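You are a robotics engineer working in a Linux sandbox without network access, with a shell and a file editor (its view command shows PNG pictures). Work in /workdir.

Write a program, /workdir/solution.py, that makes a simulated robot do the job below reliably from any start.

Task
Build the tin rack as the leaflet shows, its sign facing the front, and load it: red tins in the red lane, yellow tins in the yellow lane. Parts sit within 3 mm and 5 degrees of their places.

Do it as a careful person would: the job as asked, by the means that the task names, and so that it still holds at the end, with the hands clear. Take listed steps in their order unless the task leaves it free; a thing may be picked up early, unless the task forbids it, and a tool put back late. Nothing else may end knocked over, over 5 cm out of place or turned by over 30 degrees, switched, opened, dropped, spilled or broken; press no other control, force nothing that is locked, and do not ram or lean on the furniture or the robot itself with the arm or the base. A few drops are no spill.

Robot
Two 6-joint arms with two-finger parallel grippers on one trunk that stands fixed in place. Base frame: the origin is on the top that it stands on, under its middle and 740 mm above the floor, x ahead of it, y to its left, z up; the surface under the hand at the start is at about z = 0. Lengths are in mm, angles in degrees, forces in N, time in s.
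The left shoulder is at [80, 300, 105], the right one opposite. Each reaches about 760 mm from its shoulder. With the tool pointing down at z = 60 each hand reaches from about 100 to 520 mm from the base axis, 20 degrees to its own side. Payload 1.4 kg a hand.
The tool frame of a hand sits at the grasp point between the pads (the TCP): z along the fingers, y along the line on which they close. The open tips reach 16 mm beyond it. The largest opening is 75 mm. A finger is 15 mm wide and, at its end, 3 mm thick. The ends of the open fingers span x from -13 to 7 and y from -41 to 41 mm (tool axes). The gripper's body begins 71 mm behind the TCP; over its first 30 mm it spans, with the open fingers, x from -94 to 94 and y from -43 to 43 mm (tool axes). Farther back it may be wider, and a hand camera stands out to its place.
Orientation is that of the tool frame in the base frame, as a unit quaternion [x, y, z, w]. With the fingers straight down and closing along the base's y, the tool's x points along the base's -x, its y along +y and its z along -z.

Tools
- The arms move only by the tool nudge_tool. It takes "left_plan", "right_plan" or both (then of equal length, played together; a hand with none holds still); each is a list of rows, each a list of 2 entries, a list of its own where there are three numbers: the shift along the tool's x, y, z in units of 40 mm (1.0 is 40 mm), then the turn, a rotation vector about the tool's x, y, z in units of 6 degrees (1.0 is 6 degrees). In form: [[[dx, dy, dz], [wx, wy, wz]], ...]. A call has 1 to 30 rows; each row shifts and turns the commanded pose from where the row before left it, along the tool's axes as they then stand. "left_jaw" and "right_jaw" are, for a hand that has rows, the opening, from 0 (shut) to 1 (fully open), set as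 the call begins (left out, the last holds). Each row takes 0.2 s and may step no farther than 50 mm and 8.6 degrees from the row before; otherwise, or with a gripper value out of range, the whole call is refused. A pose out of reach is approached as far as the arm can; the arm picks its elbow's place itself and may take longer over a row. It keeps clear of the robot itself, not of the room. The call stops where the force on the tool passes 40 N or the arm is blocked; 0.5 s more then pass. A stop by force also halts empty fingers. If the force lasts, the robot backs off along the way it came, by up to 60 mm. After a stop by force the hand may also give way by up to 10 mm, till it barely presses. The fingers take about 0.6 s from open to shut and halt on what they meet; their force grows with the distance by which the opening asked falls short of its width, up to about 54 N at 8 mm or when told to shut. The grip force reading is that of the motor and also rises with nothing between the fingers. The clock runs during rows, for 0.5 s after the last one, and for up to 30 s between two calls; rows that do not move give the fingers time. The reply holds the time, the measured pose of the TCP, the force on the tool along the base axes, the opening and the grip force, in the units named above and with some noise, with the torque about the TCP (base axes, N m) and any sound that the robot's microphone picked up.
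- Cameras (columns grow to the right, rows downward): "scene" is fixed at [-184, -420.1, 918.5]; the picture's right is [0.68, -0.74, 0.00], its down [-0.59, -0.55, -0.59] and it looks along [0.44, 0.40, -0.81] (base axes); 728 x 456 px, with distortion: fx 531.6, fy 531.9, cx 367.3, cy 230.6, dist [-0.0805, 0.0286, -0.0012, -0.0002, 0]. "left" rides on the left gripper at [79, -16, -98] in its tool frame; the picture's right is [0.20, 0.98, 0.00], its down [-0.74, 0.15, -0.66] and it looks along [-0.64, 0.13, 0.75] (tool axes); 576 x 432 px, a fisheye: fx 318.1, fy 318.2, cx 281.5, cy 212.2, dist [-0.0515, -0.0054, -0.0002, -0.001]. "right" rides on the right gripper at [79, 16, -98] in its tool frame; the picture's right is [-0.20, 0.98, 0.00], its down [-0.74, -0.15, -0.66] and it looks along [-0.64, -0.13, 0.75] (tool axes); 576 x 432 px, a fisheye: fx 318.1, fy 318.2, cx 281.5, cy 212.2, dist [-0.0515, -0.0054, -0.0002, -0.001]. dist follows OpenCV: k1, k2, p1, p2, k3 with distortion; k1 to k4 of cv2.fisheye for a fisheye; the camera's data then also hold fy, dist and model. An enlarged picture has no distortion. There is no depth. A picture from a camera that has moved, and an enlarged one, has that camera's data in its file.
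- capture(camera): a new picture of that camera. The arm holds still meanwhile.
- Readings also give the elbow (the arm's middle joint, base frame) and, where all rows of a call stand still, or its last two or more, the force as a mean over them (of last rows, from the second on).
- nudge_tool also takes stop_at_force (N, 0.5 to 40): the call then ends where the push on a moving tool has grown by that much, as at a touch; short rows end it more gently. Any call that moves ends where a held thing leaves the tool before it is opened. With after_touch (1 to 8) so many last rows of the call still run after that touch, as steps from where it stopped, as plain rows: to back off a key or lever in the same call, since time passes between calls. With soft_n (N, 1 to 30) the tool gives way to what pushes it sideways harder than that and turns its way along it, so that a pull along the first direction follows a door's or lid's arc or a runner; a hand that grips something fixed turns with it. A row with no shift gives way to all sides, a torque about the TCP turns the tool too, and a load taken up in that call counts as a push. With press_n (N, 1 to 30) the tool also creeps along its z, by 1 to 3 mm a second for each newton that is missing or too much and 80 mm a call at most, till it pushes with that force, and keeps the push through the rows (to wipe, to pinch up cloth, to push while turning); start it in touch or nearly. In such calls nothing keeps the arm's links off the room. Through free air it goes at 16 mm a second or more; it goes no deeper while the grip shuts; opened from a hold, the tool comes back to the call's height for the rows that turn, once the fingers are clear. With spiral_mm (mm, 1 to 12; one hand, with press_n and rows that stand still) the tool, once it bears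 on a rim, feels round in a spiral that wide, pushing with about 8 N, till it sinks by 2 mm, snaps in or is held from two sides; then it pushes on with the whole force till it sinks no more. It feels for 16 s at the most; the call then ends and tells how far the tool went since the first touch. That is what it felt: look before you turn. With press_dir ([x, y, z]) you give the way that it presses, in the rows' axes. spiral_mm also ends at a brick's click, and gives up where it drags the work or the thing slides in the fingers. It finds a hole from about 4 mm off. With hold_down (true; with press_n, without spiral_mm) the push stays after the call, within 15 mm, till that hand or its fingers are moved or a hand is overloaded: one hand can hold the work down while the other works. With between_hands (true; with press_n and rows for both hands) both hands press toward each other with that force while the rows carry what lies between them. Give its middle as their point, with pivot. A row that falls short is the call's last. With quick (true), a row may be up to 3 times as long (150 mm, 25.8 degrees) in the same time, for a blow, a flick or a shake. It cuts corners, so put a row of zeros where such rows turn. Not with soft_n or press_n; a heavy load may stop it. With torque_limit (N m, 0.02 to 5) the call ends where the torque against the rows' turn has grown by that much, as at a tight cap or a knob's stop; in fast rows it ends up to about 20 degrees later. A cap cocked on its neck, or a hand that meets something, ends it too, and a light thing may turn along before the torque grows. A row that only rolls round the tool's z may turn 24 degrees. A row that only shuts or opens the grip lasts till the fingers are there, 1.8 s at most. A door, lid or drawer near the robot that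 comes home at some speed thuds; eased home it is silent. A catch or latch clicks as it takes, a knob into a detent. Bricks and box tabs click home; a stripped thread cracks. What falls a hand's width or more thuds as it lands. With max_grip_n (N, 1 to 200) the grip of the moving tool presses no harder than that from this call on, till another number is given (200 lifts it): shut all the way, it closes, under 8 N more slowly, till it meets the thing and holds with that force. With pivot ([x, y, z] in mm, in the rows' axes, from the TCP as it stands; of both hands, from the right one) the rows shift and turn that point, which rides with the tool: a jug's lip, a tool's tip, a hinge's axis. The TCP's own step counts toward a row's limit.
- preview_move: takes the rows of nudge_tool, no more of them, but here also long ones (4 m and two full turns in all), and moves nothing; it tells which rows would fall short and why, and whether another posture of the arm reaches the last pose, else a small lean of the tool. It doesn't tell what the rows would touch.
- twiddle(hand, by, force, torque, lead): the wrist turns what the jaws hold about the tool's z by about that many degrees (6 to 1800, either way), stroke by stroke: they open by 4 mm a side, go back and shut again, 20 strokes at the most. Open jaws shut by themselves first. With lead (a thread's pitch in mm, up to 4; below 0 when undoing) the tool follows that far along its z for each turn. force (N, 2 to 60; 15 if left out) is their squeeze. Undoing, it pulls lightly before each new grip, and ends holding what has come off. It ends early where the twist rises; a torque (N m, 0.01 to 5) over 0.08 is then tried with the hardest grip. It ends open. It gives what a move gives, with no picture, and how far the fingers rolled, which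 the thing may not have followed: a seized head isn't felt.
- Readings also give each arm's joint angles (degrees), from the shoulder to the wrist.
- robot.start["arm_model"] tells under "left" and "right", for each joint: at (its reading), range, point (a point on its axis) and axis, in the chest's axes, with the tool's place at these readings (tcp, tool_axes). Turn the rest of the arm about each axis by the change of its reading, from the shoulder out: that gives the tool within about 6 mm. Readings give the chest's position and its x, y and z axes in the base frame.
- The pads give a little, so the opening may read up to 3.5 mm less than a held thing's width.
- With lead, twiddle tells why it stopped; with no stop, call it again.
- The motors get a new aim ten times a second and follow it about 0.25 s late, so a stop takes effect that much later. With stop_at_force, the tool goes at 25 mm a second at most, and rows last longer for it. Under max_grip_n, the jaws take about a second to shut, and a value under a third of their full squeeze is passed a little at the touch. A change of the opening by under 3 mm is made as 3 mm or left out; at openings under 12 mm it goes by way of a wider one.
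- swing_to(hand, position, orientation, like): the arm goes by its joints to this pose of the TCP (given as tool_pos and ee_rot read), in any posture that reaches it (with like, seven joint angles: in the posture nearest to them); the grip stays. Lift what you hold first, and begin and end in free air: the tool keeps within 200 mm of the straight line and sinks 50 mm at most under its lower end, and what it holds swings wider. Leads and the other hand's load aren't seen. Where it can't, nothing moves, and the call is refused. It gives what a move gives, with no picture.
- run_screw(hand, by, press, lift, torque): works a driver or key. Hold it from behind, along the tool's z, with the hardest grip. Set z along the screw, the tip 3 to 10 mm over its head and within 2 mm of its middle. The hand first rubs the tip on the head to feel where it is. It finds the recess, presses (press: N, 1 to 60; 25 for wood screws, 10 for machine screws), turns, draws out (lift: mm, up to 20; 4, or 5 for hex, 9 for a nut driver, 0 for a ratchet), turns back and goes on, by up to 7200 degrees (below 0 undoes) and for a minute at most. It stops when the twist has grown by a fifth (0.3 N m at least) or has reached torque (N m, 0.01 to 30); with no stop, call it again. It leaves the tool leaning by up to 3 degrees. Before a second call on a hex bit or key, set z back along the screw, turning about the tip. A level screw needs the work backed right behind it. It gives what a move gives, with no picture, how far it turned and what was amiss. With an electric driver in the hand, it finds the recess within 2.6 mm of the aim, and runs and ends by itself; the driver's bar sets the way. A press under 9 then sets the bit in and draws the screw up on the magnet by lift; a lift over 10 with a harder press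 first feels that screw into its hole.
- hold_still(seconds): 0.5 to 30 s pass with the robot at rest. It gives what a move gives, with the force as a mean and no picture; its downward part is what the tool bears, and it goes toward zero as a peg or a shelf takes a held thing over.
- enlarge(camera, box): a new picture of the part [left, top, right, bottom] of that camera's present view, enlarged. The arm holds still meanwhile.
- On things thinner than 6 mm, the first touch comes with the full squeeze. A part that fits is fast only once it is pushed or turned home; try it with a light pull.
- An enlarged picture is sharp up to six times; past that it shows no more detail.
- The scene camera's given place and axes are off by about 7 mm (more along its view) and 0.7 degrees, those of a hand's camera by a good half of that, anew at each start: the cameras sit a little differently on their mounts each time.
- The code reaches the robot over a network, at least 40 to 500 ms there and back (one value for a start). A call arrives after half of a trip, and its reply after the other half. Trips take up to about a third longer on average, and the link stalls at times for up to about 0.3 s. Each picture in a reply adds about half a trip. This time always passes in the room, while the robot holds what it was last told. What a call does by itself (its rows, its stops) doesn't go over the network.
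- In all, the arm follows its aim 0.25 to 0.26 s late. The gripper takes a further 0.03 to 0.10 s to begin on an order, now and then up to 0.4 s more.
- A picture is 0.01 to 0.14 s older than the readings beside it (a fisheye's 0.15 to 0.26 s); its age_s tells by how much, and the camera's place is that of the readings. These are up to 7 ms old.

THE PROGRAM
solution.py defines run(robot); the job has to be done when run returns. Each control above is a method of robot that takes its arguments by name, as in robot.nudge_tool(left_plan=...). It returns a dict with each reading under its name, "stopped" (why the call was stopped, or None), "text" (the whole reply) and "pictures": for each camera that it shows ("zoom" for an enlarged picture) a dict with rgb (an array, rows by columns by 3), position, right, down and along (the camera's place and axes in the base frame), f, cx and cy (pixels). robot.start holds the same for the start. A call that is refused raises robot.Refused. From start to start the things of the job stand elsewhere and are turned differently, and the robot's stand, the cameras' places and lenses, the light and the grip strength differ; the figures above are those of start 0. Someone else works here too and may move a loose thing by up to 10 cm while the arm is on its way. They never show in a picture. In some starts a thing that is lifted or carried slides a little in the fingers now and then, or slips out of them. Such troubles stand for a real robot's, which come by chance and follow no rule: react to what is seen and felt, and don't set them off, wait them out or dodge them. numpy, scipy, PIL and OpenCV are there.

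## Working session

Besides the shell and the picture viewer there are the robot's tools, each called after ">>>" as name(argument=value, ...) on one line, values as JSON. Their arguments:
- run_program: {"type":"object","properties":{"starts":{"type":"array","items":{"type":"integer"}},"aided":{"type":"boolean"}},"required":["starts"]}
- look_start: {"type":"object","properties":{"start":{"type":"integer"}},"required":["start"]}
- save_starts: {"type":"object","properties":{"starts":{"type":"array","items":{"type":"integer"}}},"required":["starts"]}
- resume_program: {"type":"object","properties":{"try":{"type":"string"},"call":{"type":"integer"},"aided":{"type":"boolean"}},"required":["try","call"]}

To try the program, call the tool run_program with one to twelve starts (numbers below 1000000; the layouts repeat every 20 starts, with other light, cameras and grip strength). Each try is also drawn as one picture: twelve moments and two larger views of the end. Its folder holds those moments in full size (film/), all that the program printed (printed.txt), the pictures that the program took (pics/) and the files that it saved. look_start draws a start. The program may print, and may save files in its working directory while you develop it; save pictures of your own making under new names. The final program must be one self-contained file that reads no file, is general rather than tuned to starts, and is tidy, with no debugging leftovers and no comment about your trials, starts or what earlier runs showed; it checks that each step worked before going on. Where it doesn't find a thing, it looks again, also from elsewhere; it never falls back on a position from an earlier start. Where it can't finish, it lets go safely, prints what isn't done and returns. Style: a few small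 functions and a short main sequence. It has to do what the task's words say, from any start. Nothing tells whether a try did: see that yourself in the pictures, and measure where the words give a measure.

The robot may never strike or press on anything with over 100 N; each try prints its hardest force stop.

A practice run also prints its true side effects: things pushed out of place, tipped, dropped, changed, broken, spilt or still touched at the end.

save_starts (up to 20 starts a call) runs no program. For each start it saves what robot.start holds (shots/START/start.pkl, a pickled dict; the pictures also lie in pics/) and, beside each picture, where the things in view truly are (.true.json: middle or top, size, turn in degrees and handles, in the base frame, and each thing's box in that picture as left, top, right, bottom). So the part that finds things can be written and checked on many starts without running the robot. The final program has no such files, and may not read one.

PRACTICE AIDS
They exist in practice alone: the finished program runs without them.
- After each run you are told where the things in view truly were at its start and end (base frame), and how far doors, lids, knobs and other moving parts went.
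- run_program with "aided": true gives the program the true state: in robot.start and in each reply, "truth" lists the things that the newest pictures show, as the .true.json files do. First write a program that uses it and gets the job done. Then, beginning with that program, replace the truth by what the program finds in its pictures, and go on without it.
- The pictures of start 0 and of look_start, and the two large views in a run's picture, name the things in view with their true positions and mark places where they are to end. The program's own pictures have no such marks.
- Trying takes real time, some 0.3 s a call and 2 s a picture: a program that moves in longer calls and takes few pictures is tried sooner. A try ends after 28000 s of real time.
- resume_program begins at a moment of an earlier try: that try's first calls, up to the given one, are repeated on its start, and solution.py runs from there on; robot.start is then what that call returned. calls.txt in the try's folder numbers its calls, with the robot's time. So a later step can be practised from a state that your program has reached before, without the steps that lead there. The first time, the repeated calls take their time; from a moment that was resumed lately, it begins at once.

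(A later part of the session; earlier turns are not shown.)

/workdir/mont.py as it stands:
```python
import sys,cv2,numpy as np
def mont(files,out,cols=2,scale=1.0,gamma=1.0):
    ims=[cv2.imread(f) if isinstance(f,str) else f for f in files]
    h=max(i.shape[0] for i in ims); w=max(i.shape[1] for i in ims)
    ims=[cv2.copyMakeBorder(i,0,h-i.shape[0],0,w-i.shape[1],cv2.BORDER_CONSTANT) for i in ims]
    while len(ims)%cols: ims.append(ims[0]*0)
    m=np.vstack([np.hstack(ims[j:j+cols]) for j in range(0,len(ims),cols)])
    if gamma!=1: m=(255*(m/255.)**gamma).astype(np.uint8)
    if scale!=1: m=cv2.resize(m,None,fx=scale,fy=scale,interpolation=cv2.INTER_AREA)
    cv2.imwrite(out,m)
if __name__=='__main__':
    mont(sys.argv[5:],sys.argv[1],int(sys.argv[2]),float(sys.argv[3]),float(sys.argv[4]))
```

>>> run_program(starts=[3,8,11,14,15,17], aided=true)

```text
start 3: the program ran to its end; ended at 23 s after 16 calls; force stops 0; side effects: none; picture: runs/009_start3/film.png
truly, at the start (base frame, mm): tin rack base middle [318.0, 132.0, 11.0], turned -85.0 degrees; lane wall middle [333.0, 517.0, 51.0], turned -88.0 degrees; lane wall middle [335.0, 471.0, 51.0], turned -88.0 degrees; lane wall middle [337.0, 425.0, 51.0], turned -88.0 degrees; cross bar middle [339.0, 379.0, 27.0], turned 2.0 degrees; cross bar middle [341.0, 333.0, 27.0], turned 2.0 degrees; lane ramp middle [556.0, -334.0, 16.0], turned 80.0 degrees; lane ramp middle [287.0, -364.0, 23.0], turned -10.0 degrees; tomato paste tin middle [239.0, -76.0, 36.0], turned -83.0 degrees; tomato paste tin middle [327.0, -73.0, 36.0], turned -83.0 degrees; tomato paste tin middle [415.0, -69.0, 36.0], turned -83.0 degrees; chilli paste tin middle [243.0, -176.0, 36.0], turned -83.0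 degrees; chilli paste tin middle [331.0, -173.0, 36.0], turned -83.0 degrees; chilli paste tin middle [419.0, -169.0, 36.0], turned -83.0 degrees; rack sign middle [343.0, 287.0, 27.0], turned 2.0 degrees; plywood parts board middle [338.0, 402.0, 15.0], turned -88.0 degrees
truly, at the end (base frame, mm): tin rack base middle [318.0, 132.0, 11.0], turned -85.0 degrees; lane wall middle [333.0, 517.0, 51.0], turned -88.0 degrees; lane wall middle [335.0, 471.0, 51.0], turned -88.0 degrees; lane wall middle [337.0, 425.0, 51.0], turned -88.0 degrees; cross bar middle [339.0, 379.0, 27.0], turned 2.0 degrees; cross bar middle [341.0, 333.0, 27.0], turned 2.0 degrees; lane ramp middle [556.0, -334.0, 16.0], turned 80.0 degrees; lane ramp middle [287.0, -364.0, 23.0], turned -10.0 degrees; tomato paste tin middle [239.0, -76.0, 36.0], turned -83.0 degrees; tomato paste tin middle [327.0, -73.0, 36.0], turned -83.0 degrees; tomato paste tin middle [415.0, -69.0, 36.0], turned -83.0 degrees; chilli paste tin middle [243.0, -176.0, 36.0], turned -83.0 degrees; chilli paste tin middle [331.0, -173.0, 36.0], turned -83.0 degrees; chilli paste tin middle [419.0, -169.0, 36.0], turned -83.0 degrees; rack sign middle [343.0, 287.0, 27.0], turned 2.0 degrees; plywood parts board middle [338.0, 402.0, 15.0], turned -88.0 degrees

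start 8: the program ran to its end; ended at 24 s after 16 calls; force stops 0; side effects: none; picture: runs/009_start8/film.png
truly, at the start (base frame, mm): tin rack base middle [284.0, 118.0, 11.0], turned -84.0 degrees; lane wall middle [292.0, 523.0, 51.0], turned -88.0 degrees; lane wall middle [293.0, 477.0, 51.0], turned -88.0 degrees; lane wall middle [295.0, 431.0, 51.0], turned -88.0 degrees; cross bar middle [296.0, 385.0, 27.0], turned 2.0 degrees; cross bar middle [298.0, 339.0, 27.0], turned 2.0 degrees; lane ramp middle [551.0, -302.0, 16.0], turned 11.0 degrees; lane ramp middle [267.0, -355.0, 22.0], turned 47.0 degrees; tomato paste tin middle [188.0, -63.0, 36.0], turned -84.0 degrees; tomato paste tin middle [276.0, -60.0, 36.0], turned -85.0 degrees; tomato paste tin middle [364.0, -56.0, 36.0], turned -85.0 degrees; chilli paste tin middle [192.0, -163.0, 36.0], turned -84.0 degrees; chilli paste tin middle [280.0, -160.0, 36.0], turned -84.0 degrees; chilli paste tin middle [368.0, -156.0, 36.0], turned -85.0 degrees; rack sign middle [299.0, 293.0, 27.0], turned 2.0 degrees; plywood parts board middle [296.0, 408.0, 15.0], turned -88.0 degrees
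truly, at the end (base frame, mm): tin rack base middle [284.0, 118.0, 11.0], turned -84.0 degrees; lane wall middle [292.0, 523.0, 51.0], turned -88.0 degrees; lane wall middle [293.0, 477.0, 51.0], turned -88.0 degrees; lane wall middle [295.0, 431.0, 51.0], turned -88.0 degrees; cross bar middle [296.0, 385.0, 27.0], turned 2.0 degrees; cross bar middle [298.0, 339.0, 27.0], turned 2.0 degrees; lane ramp middle [551.0, -302.0, 16.0], turned 11.0 degrees; lane ramp middle [267.0, -355.0, 22.0], turned 47.0 degrees; tomato paste tin middle [188.0, -63.0, 36.0], turned -84.0 degrees; tomato paste tin middle [276.0, -60.0, 36.0], turned -85.0 degrees; tomato paste tin middle [364.0, -56.0, 36.0], turned -85.0 degrees; chilli paste tin middle [192.0, -163.0, 36.0], turned -84.0 degrees; chilli paste tin middle [280.0, -160.0, 36.0], turned -84.0 degrees; chilli paste tin middle [368.0, -156.0, 36.0], turned -85.0 degrees; rack sign middle [299.0, 293.0, 27.0], turned 2.0 degrees; plywood parts board middle [296.0, 408.0, 15.0], turned -88.0 degrees

start 11: the program ran to its end; ended at 23 s after 16 calls; force stops 0; side effects: none; picture: runs/009_start11/film.png
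truly, at the start (base frame, mm): tin rack base middle [366.0, 44.0, 11.0], turned 91.0 degrees; lane wall middle [299.0, 431.0, 51.0], turned -91.0 degrees; lane wall middle [299.0, 385.0, 51.0], turned -91.0 degrees; lane wall middle [298.0, 339.0, 51.0], turned -91.0 degrees; cross bar middle [298.0, 293.0, 27.0], turned -1.0 degrees; cross bar middle [297.0, 247.0, 27.0], turned -1.0 degrees; lane ramp middle [157.0, -111.0, 16.0], turned -13.0 degrees; lane ramp middle [324.0, -382.0, 25.0], turned -83.0 degrees; tomato paste tin middle [254.0, -194.0, 36.0], turned -92.0 degrees; tomato paste tin middle [342.0, -198.0, 36.0], turned -92.0 degrees; tomato paste tin middle [430.0, -201.0, 36.0], turned -92.0 degrees; chilli paste tin middle [250.0, -294.0, 36.0], turned -92.0 degrees; chilli paste tin middle [338.0, -298.0, 36.0], turned -92.0 degrees; chilli paste tin middle [426.0, -301.0, 36.0], turned -92.0 degrees; rack sign middle [296.0, 201.0, 27.0], turned -1.0 degrees; tin board middle [337.0, -311.0, 9.0], turned -92.0 degrees
truly, at the end (base frame, mm): tin rack base middle [366.0, 44.0, 11.0], turned 91.0 degrees; lane wall middle [299.0, 431.0, 51.0], turned -91.0 degrees; lane wall middle [299.0, 385.0, 51.0], turned -91.0 degrees; lane wall middle [298.0, 339.0, 51.0], turned -91.0 degrees; cross bar middle [298.0, 293.0, 27.0], turned -1.0 degrees; cross bar middle [297.0, 247.0, 27.0], turned -1.0 degrees; lane ramp middle [157.0, -111.0, 16.0], turned -13.0 degrees; lane ramp middle [324.0, -382.0, 25.0], turned -83.0 degrees; tomato paste tin middle [254.0, -194.0, 36.0], turned -92.0 degrees; tomato paste tin middle [342.0, -198.0, 36.0], turned -92.0 degrees; tomato paste tin middle [430.0, -201.0, 36.0], turned -92.0 degrees; chilli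 paste tin middle [250.0, -294.0, 36.0], turned -92.0 degrees; chilli paste tin middle [338.0, -298.0, 36.0], turned -92.0 degrees; chilli paste tin middle [426.0, -301.0, 36.0], turned -92.0 degrees; rack sign middle [296.0, 201.0, 27.0], turned -1.0 degrees; plywood parts board middle [298.0, 316.0, 15.0], turned -91.0 degrees

start 14: the program ran to its end; ended at 27 s after 16 calls; force stops 0; side effects: none; picture: runs/009_start14/film.png
truly, at the start (base frame, mm): tin rack base middle [359.0, -20.0, 11.0], turned -87.0 degrees; lane wall middle [332.0, 381.0, 51.0], turned -97.0 degrees; lane wall middle [327.0, 335.0, 51.0], turned -97.0 degrees; lane wall middle [321.0, 289.0, 51.0], turned -97.0 degrees; cross bar middle [316.0, 244.0, 27.0], turned -7.0 degrees; cross bar middle [310.0, 198.0, 27.0], turned -7.0 degrees; lane ramp middle [605.0, -347.0, 16.0], turned 63.0 degrees; lane ramp middle [292.0, -474.0, 25.0], turned 84.0 degrees; tomato paste tin middle [230.0, -244.0, 36.0], turned -76.0 degrees; tomato paste tin middle [317.0, -233.0, 36.0], turned -76.0 degrees; tomato paste tin middle [404.0, -221.0, 36.0], turned -76.0 degrees; chilli paste tin middle [243.0, -344.0, 36.0], turned -76.0 degrees; chilli paste tin middle [330.0, -332.0, 36.0], turned -76.0 degrees; chilli paste tin middle [417.0, -320.0, 36.0], turned -76.0 degrees; rack sign middle [305.0, 152.0, 27.0], turned -7.0 degrees; plywood parts board middle [318.0, 266.0, 15.0], turned -97.0 degrees
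truly, at the end (base frame, mm): tin rack base middle [359.0, -20.0, 11.0], turned -87.0 degrees; lane wall middle [332.0, 381.0, 51.0], turned -97.0 degrees; lane wall middle [327.0, 335.0, 51.0], turned -97.0 degrees; lane wall middle [321.0, 289.0, 51.0], turned -97.0 degrees; cross bar middle [316.0, 244.0, 27.0], turned -7.0 degrees; cross bar middle [310.0, 198.0, 27.0], turned -7.0 degrees; lane ramp middle [605.0, -347.0, 16.0], turned 63.0 degrees; lane ramp middle [292.0, -474.0, 25.0], turned 84.0 degrees; tomato paste tin middle [230.0, -244.0, 36.0], turned -76.0 degrees; tomato paste tin middle [317.0, -233.0, 36.0], turned -76.0 degrees; tomato paste tin middle [404.0, -221.0, 36.0], turned -76.0 degrees; chilli paste tin middle [243.0, -344.0, 36.0], turned -76.0 degrees; chilli paste tin middle [330.0, -332.0, 36.0], turned -76.0 degrees; chilli paste tin middle [417.0, -320.0, 36.0], turned -76.0 degrees; rack sign middle [305.0, 152.0, 27.0], turned -7.0 degrees; clothes basket middle [345.0, 542.0, 45.0], turned -90.0 degrees

start 15: the program ran to its end; ended at 25 s after 16 calls; force stops 0; side effects: none; picture: runs/009_start15/film.png
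truly, at the start (base frame, mm): tin rack base middle [295.0, 28.0, 11.0], turned 5.0 degrees; lane wall middle [345.0, 425.0, 51.0], turned -90.0 degrees; lane wall middle [345.0, 379.0, 51.0], turned -90.0 degrees; lane wall middle [345.0, 333.0, 51.0], turned -90.0 degrees; cross bar middle [345.0, 287.0, 27.0], turned 0.0 degrees; cross bar middle [345.0, 241.0, 27.0], turned 0.0 degrees; lane ramp middle [345.0, -338.0, 25.0], turned -90.0 degrees; lane ramp middle [469.0, -447.0, 23.0], turned -30.0 degrees; tomato paste tin middle [257.0, -157.0, 36.0], turned -105.0 degrees; tomato paste tin middle [345.0, -157.0, 36.0], turned -106.0 degrees; tomato paste tin middle [433.0, -157.0, 36.0], turned -106.0 degrees; chilli paste tin middle [257.0, -257.0, 36.0], turned -105.0 degrees; chilli paste tin middle [345.0, -257.0, 36.0], turned -105.0 degrees; chilli paste tin middle [433.0, -257.0, 36.0], turned -106.0 degrees; rack sign middle [345.0, 195.0, 27.0], turned 0.0 degrees; plywood parts board middle [345.0, 310.0, 15.0], turned -90.0 degrees
truly, at the end (base frame, mm): tin rack base middle [295.0, 28.0, 11.0], turned 5.0 degrees; lane wall middle [345.0, 425.0, 51.0], turned -90.0 degrees; lane wall middle [345.0, 379.0, 51.0], turned -90.0 degrees; lane wall middle [345.0, 333.0, 51.0], turned -90.0 degrees; cross bar middle [345.0, 287.0, 27.0], turned 0.0 degrees; cross bar middle [345.0, 241.0, 27.0], turned 0.0 degrees; lane ramp middle [345.0, -338.0, 25.0], turned -90.0 degrees; lane ramp middle [469.0, -447.0, 23.0], turned -30.0 degrees; tomato paste tin middle [257.0, -157.0, 36.0], turned -105.0 degrees; tomato paste tin middle [345.0, -157.0, 36.0], turned -106.0 degrees; tomato paste tin middle [433.0, -157.0, 36.0], turned -106.0 degrees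; chilli paste tin middle [257.0, -257.0, 36.0], turned -105.0 degrees; chilli paste tin middle [345.0, -257.0, 36.0], turned -105.0 degrees; chilli paste tin middle [433.0, -257.0, 36.0], turned -106.0 degrees; rack sign middle [345.0, 195.0, 27.0], turned 0.0 degrees; plywood parts board middle [345.0, 310.0, 15.0], turned -90.0 degrees

start 17: the program ran to its end; ended at 29 s after 16 calls; force stops 0; side effects: none; picture: runs/009_start17/film.png
truly, at the start (base frame, mm): tin rack base middle [350.0, 41.0, 11.0], turned -96.0 degrees; lane wall middle [306.0, 429.0, 51.0], turned -87.0 degrees; lane wall middle [308.0, 383.0, 51.0], turned -87.0 degrees; lane wall middle [310.0, 337.0, 51.0], turned -87.0 degrees; cross bar middle [312.0, 291.0, 27.0], turned 3.0 degrees; cross bar middle [314.0, 245.0, 27.0], turned 3.0 degrees; lane ramp middle [250.0, -404.0, 25.0], turned -156.0 degrees; lane ramp middle [354.0, -453.0, 23.0], turned 165.0 degrees; tomato paste tin middle [226.0, -168.0, 36.0], turned -79.0 degrees; tomato paste tin middle [314.0, -163.0, 36.0], turned -79.0 degrees; tomato paste tin middle [402.0, -158.0, 36.0], turned -79.0 degrees; chilli paste tin middle [232.0, -268.0, 36.0], turned -79.0 degrees; chilli paste tin middle [320.0, -263.0, 36.0], turned -78.0 degrees; chilli paste tin middle [408.0, -257.0, 36.0], turned -80.0 degrees; rack sign middle [317.0, 199.0, 27.0], turned 3.0 degrees; tin board middle [321.0, -276.0, 9.0], turned -87.0 degrees
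truly, at the end (base frame, mm): tin rack base middle [350.0, 41.0, 11.0], turned -96.0 degrees; lane wall middle [306.0, 429.0, 51.0], turned -87.0 degrees; lane wall middle [308.0, 383.0, 51.0], turned -87.0 degrees; lane wall middle [310.0, 337.0, 51.0], turned -87.0 degrees; cross bar middle [312.0, 291.0, 27.0], turned 3.0 degrees; cross bar middle [314.0, 245.0, 27.0], turned 3.0 degrees; lane ramp middle [250.0, -404.0, 25.0], turned -156.0 degrees; lane ramp middle [354.0, -453.0, 23.0], turned 165.0 degrees; tomato paste tin middle [226.0, -168.0, 36.0], turned -79.0 degrees; tomato paste tin middle [314.0, -163.0, 36.0], turned -79.0 degrees; tomato paste tin middle [402.0, -158.0, 36.0], turned -79.0 degrees; chilli paste tin middle [232.0, -268.0, 36.0], turned -79.0 degrees; chilli paste tin middle [320.0, -263.0, 36.0], turned -78.0 degrees; chilli paste tin middle [408.0, -257.0, 36.0], turned -80.0 degrees; rack sign middle [317.0, 199.0, 27.0], turned 3.0 degrees; plywood parts board middle [311.0, 314.0, 15.0], turned -87.0 degrees
```

```bash
cd /workdir; python3 mont.py v/a.png 4 0.66 1 $(ls runs/009_start11/pics/*.png | tail -7) $(ls runs/009_start8/pics/*.png | tail -5)
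```

```text
(no output)
```

View /workdir/v/a.png

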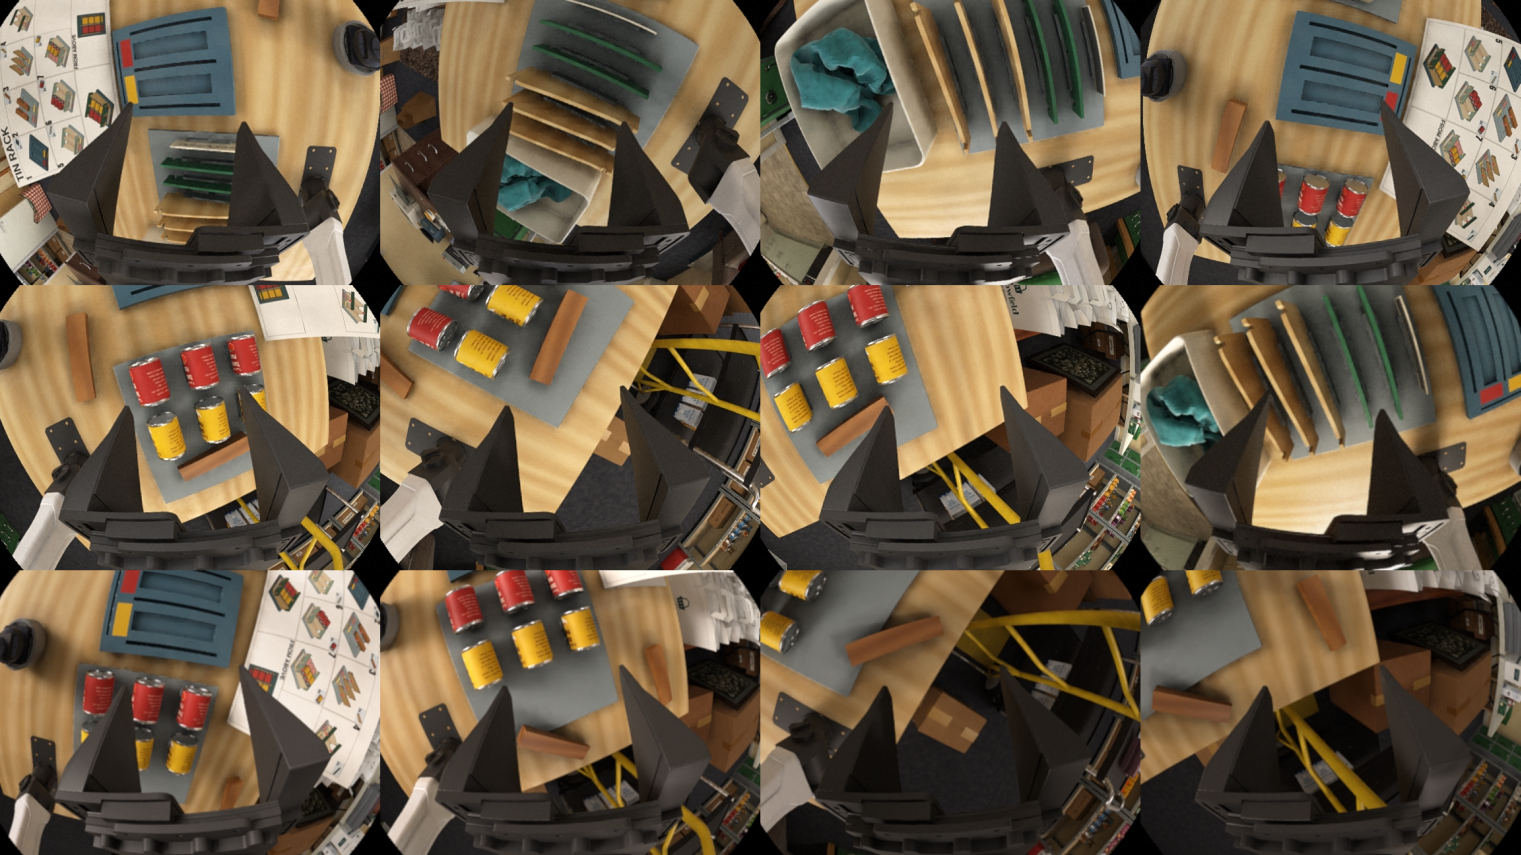

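```bash
cd /workdir && ls && wc -l src/*.py && cat build.py
```

```text
build.py
cal1.pkl
core.py
corr0.npy
dev.py
exp_survey.py
fit0.py
kin0.py
mont.py
pics
rect.py
runs
shots
solution.py
src
start0
t1.py
t2.py
t3.py
t4.py
t5.py
t6.py
t7.py
v
   96 src/a_geom.py
  153 src/b_shapes.py
  129 src/c_vision.py
   95 src/d_world.py
   99 src/e_arm.py
   89 src/f_plan.py
  661 total
import sys,glob
parts=sorted(f for f in glob.glob('/workdir/src/[a-x]_*.py'))
s=''.join(open(f).read() for f in parts)
open('/workdir/core.py','w').write(s)
for extra in sys.argv[1:]: s+='\n'+open(extra).read()
open('/workdir/solution.py','w').write(s)
```

```bash
cd /workdir && cat src/a_geom.py src/b_shapes.py
```

```text
from collections import namedtuple

import cv2
import numpy as np
from scipy.linalg import block_diag
from scipy.spatial import ConvexHull
from scipy.spatial.transform import Rotation as Rot

X, Y, Z = np.eye(3)


def shift(x=0.0, y=0.0, z=0.0):
    T = np.eye(4)
    T[:3, 3] = x, y, z
    return T


def turn(axis, degrees):
    T = np.eye(4)
    T[:3, :3] = cv2.Rodrigues(np.radians(degrees) * np.asarray(axis, float))[0]
    return T


def pose_of(v):
    """Pose from [x, y, z in mm, rotation vector in degrees]."""
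    return shift(*v[:3]) @ turn(v[3:6], 1.0)


def vector_of(T):
    return np.r_[T[:3, 3], Rot.from_matrix(T[:3, :3]).as_rotvec(degrees=True)]


def inv(T):
    return np.linalg.inv(T)


def apply(T, points):
    return np.asarray(points, float) @ T[:3, :3].T + T[:3, 3]


def heading(T):
    return np.degrees(np.arctan2(T[1, 0], T[0, 0]))


def wrap(degrees):
    return (degrees + 180.0) % 360.0 - 180.0


def blend(A, B, s):
    """The pose a share s of the way from A to B."""
    return A @ pose_of(s * vector_of(inv(A) @ B))


DOWN = turn(Y, 180)
SHOULDER = {"left": np.array([60.0, 300.0, 105.0]), "right": np.array([60.0, -300.0, 105.0])}
SHOULDER_OUT, UPPER_ARM, FOREARM, FOREARM_BEND, WRIST = 20.0, 264.05, 252.2, 13.75, 74.0
HAND = np.array([44.0, 0.0, 166.3])
LIMITS = np.array([[-140, 140], [-88, 118], [28, 175], [-88, 88], [-88, 88], [-118, 118]], float)


def links(side, q):
    """The frames after each joint; the last is the tool's."""
    steps = [shift(*SHOULDER[side]) @ turn(Z, q[0]),
             shift(x=SHOULDER_OUT) @ turn(Y, q[1]),
             shift(z=UPPER_ARM) @ turn(Y, q[2] - FOREARM_BEND),
             shift(z=FOREARM) @ turn(Y, q[3] + FOREARM_BEND - 180),
             shift(z=-WRIST) @ turn(X, q[4]),
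             turn(Z, q[5]) @ DOWN @ shift(*HAND)]
    for i in range(1, 6):
        steps[i] = steps[i - 1] @ steps[i]
    return steps


def tool_at(side, q):
    return links(side, q)[-1]


def joints_for(side, T):
    """Joint angles that give the tool pose T, and the degrees left to the nearest limit."""
    w = apply(T, -HAND) - SHOULDER[side]
    yaw = np.degrees(np.arctan2(w[1], w[0]))
    M = turn(Z, -yaw) @ T @ DOWN
    pitch, roll = np.arctan2(M[0, 2], M[2, 2]), np.arcsin(np.clip(-M[1, 2], -1, 1))
    spin = np.arctan2(M[1, 0], M[1, 1])
    r = np.hypot(w[0], w[1]) + WRIST * np.sin(pitch) - SHOULDER_OUT
    h = w[2] + WRIST * np.cos(pitch)
    c = (r * r + h * h - UPPER_ARM ** 2 - FOREARM ** 2) / (2 * UPPER_ARM * FOREARM)
    bend = np.arccos(np.clip(c, -1, 1))
    lean = np.arctan2(r, h) - np.arctan2(FOREARM * np.sin(bend), UPPER_ARM + FOREARM * np.cos(bend))
    lean, bend, pitch, roll, spin = np.degrees([lean, bend, pitch, roll, spin])
    q = np.array([yaw, lean, bend + FOREARM_BEND, pitch + 180 - lean - bend - FOREARM_BEND, roll, spin])
    return q, room_of(q)


def room_of(q):
    return min((q - LIMITS[:, 0]).min(), (LIMITS[:, 1] - q).min())


# ---------------------------------------------------------------- shapes of the parts

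def hull(points):
    """The bounding planes (outward normal, offset) of the convex solid round the points."""
    return np.unique(ConvexHull(points).equations.round(5), axis=0)


def corners(xs, ys, zs):
    return np.array([(x, y, z) for x in xs for y in ys for z in zs], float)


def dots(a, b, step):
    n = max(1, int(np.linalg.norm(np.subtract(b, a)) / step))
    return a + (np.arange(n)[:, None] + 0.5) / n * np.subtract(b, a)


class Shape:
    """A thing in its own frame: x along its length, z up.

    edges: rows of point, direction and the normals of the two faces that meet there, each as long
    as its face is wide. solids: convex pieces. rim: points for keeping clear. skin: points in its colour.
    """

    def __init__(self, name, colour=None):
        self.name, self.colour = name, colour
        self.edges, self.solids, self.rim, self.skin = np.zeros((0, 12)), [], np.zeros((0, 3)), np.zeros((0, 3))

    def edge(self, a, b, face, other, step=3.0):
        along = np.subtract(b, a) / np.linalg.norm(np.subtract(b, a))
        self.edges = np.vstack([self.edges] + [np.r_[p, along, face, other] for p in dots(a, b, step)])

    def outline(self, x0, x1, y0, y1, z):
        ring = [(x0, y0, z), (x1, y0, z), (x1, y1, z), (x0, y1, z)]
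        for a, b in zip(ring, ring[1:] + ring[:1]):
            self.edge(a, b, 99 * Z, 99 * Z, 4.0)

    def solid(self, points):
        self.solids.append(hull(points))
        self.rim = np.vstack([self.rim, points])
        return self


def prism(name, colour, profile, thickness, pieces):
    """A board cut to an anticlockwise profile in x and z; pieces are convex parts of that profile."""
    shape, half = Shape(name, colour), thickness / 2 * Y
    ring = np.array([(x, 0, z) for x, z in profile], float)
    sides = np.roll(ring, -1, 0) - ring
    faces = np.cross(Y, sides)
    for i, (a, side, face) in enumerate(zip(ring, sides, faces)):
        if np.linalg.norm(side) > 5:
            for s in (-1, 1):
                shape.edge(a + s * half, a + side + s * half, 25 * s * Y, face * thickness / np.linalg.norm(face))
        if np.cross(sides[i - 1], side)[1] < -0.5 * np.linalg.norm(side) * np.linalg.norm(sides[i - 1]):
            shape.edge(a - 0.8 * half, a + 0.8 * half, faces[i - 1], face, 2.0)
        shape.rim = np.vstack([shape.rim, dots(a - half, a + side - half, 20), dots(a + half, a + side + half, 20)])
    for piece in pieces:
        shape.solid([(x, y, z) for x, z in piece for y in (-half[1], half[1])])
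    return shape


def notch(x, mouth, depth):
    """A notch with a lead-in, run through from +x to -x when it is cut downward (depth below 0)."""
    s = -np.sign(depth)
    side = [(5.2, mouth), (3.4, mouth - s * 4), (3.4, mouth + depth)]
    return [(x + s * w, z) for w, z in side] + [(x - s * w, z) for w, z in side[::-1]]


def box2(x0, x1, z0, z1):
    return [(x0, z0), (x1, z0), (x1, z1), (x0, z1)]


def base_shape():
    shape = Shape("base", "blue").solid(corners((-100, 100), (-122, 122), (0, TOP)))
    shape.outline(-100, 100, -122.2, 122, TOP)
    shape.outline(-70.6, 70.6, SIGN_Y - 1.8, SIGN_Y + 1.8, TOP)
    for x in (-PITCH, 0, PITCH):
        shape.outline(x - 3.4, x + 3.4, WALL_Y - 85.9, WALL_Y + 85.9, TOP)
    for x in (-PITCH / 2, PITCH / 2):
        shape.outline(x - 17.7, x + 17.7, RAMP_Y - 76.7, RAMP_Y + 76.7, TOP)
        shape.outline(x - 30.2, x + 30.2, -102.9, -76.5, TOP)
    shape.skin = corners((-92, -68, -12, 12, 68, 92), range(-60, 120, 25), [TOP])
    return shape


def wall_shape():
    profile = ([(-85, 0), (85, 0), (85, 8), (105, 8), (105, HIGH)] + notch(NOTCH, HIGH, -12) + [(KINK, HIGH), (-KINK, LOW)]
               + notch(-NOTCH, LOW, -12) + [(-105, LOW), (-105, 8), (-85, 8)])
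    pieces = [box2(-85, 85, 0, 9), box2(-105, 105, 8, LOW), [(-KINK, LOW), (105, LOW - 1), (105, HIGH), (KINK, HIGH)]]
    shape = prism("wall", "wood", profile, 6, pieces)
    shape.skin = np.vstack([corners(range(-80, 81, 20), (-3, 3), (35, 48)), dots((-KINK, 0, LOW), (KINK, 0, HIGH), 10)])
    return shape


def bar_shape():
    notches = [point for x in (-PITCH, 0, PITCH) for point in notch(x, 0, 16)]
    shape = prism("cross bar", "green", [(-98, 0)] + notches + [(98, 0), (98, 36), (-98, 36)], 6, [box2(-98, 98, 0, 36)])
    shape.skin = np.vstack([corners(range(-90, 91, 20), (-3, 3), [28]), dots((-95, 0, 36), (95, 0, 36), 10)])
    return shape


def sign_shape():
    shape = prism("sign", "cream", box2(-70, 70, 0, 36), 3, [box2(-70, 70, 0, 36)])
    shape.skin = np.vstack([corners(range(-60, 61, 10), [-1.5], [32]), dots((-68, 0, 36), (68, 0, 36), 8)])
    return shape


def ramp_shape():
    profile = [(-76, 0), (76, 0), (76, RAMP_HIGH), (-76, RAMP_LOW)]
    shape = prism("ramp", "brown", profile, 34, [profile])
    shape.skin = np.vstack([dots((-72, y, RAMP_LOW + 0.7), (72, y, RAMP_HIGH - 0.6), 10) for y in (-11, 0, 11)])
    return shape


def tin_shape(colour):
    """A tin about its middle; its edges are those of the paper label."""
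    shape = Shape(colour + " tin", colour)
    out = [np.array([0, np.cos(a), np.sin(a)]) for a in np.radians(np.arange(0, 360, 7.5))]
    for before, n, after in zip(np.roll(out, 1, 0), out, np.roll(out, -1, 0)):
        shape.edge(LABEL_R * n - LABEL * X, LABEL_R * n + LABEL * X, (before + n) / 99, (n + after) / 99)
        for s in (-1, 1):
            shape.edge(LABEL_R * n + s * LABEL * X, LABEL_R * after + s * LABEL * X, 8 * n, 8 * n)
    shape.skin = np.array([LABEL_R * n + x * X for n in out[::3] for x in (-24, -8, 8, 24)])
    return shape.solid([LABEL_R * n + x * X for n in out[::3] for x in (-35, 35)])


def hand_shape(opening):
    """The gripper in the tool frame; its edges are the fingers' outlines."""
    shape = Shape("hand")
    for s in (-1, 1):
        front = [(x, s * (opening / 2 + t), z) for x, t, z in FINGER_FRONT]
        back = [(x, s * (opening / 2 + 0.7), z) for x, z in FINGER_BACK]
        for line in (front, back):
            for a, b in zip(line, line[1:]):
                shape.edge(a, b, 0 * Z, 0 * Z, 2.5)
        cuts = [corners((x, 7), (s * opening / 2, s * (opening / 2 + t)), [z]) for x, t, z in FINGER_CUTS]
        for a, b in zip(cuts, cuts[1:]):
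            shape.solid(np.vstack([a, (a + b) / 2, b]))
    shape.solid(corners((-86, -40, 8), (-50, -25, 0, 25, 50), (-68, -110)))
    shape.rim = np.vstack([shape.rim, corners((65, 95), (-30, 0, 30), (-84, -112)), corners((-80, -8), (-35, 35), (-150, -200))])
    return shape


TOP, PITCH, WALL_Y, RAMP_Y, SIGN_Y = 21.0, 80.0, 9.5, 5.5, -111.85
LOW, HIGH, KINK, NOTCH = 59.0, 83.0, 68.0, 92.0
RAMP_LOW, RAMP_HIGH, TIN_R, LABEL_R, LABEL = 8.0, 32.0, 26.5, 26.0, 32.0
FINGER_FRONT = [(6.07, 3.56, 12), (6.32, 4.8, 4), (6.58, 6.18, -5), (6.83, 7.7, -14), (7.08, 11.25, -23),
                (7.33, 14.72, -32), (7.59, 18.21, -41), (7.84, 21.69, -50)]
FINGER_BACK = [(-9.52, 12), (-14.87, 6), (-19.75, 0), (-25.05, -8), (-30.44, -16), (-37.53, -26)]
FINGER_CUTS = [(-7, 3, 16), (-20, 5.5, 0), (-29, 7.7, -14), (-48, 18, -40), (-80, 25, -68)]
BASE, WALL, BAR, SIGN, RAMP = base_shape(), wall_shape(), bar_shape(), sign_shape(), ramp_shape()
TINS = {colour: tin_shape(colour) for colour in ("red", "yellow")}
```

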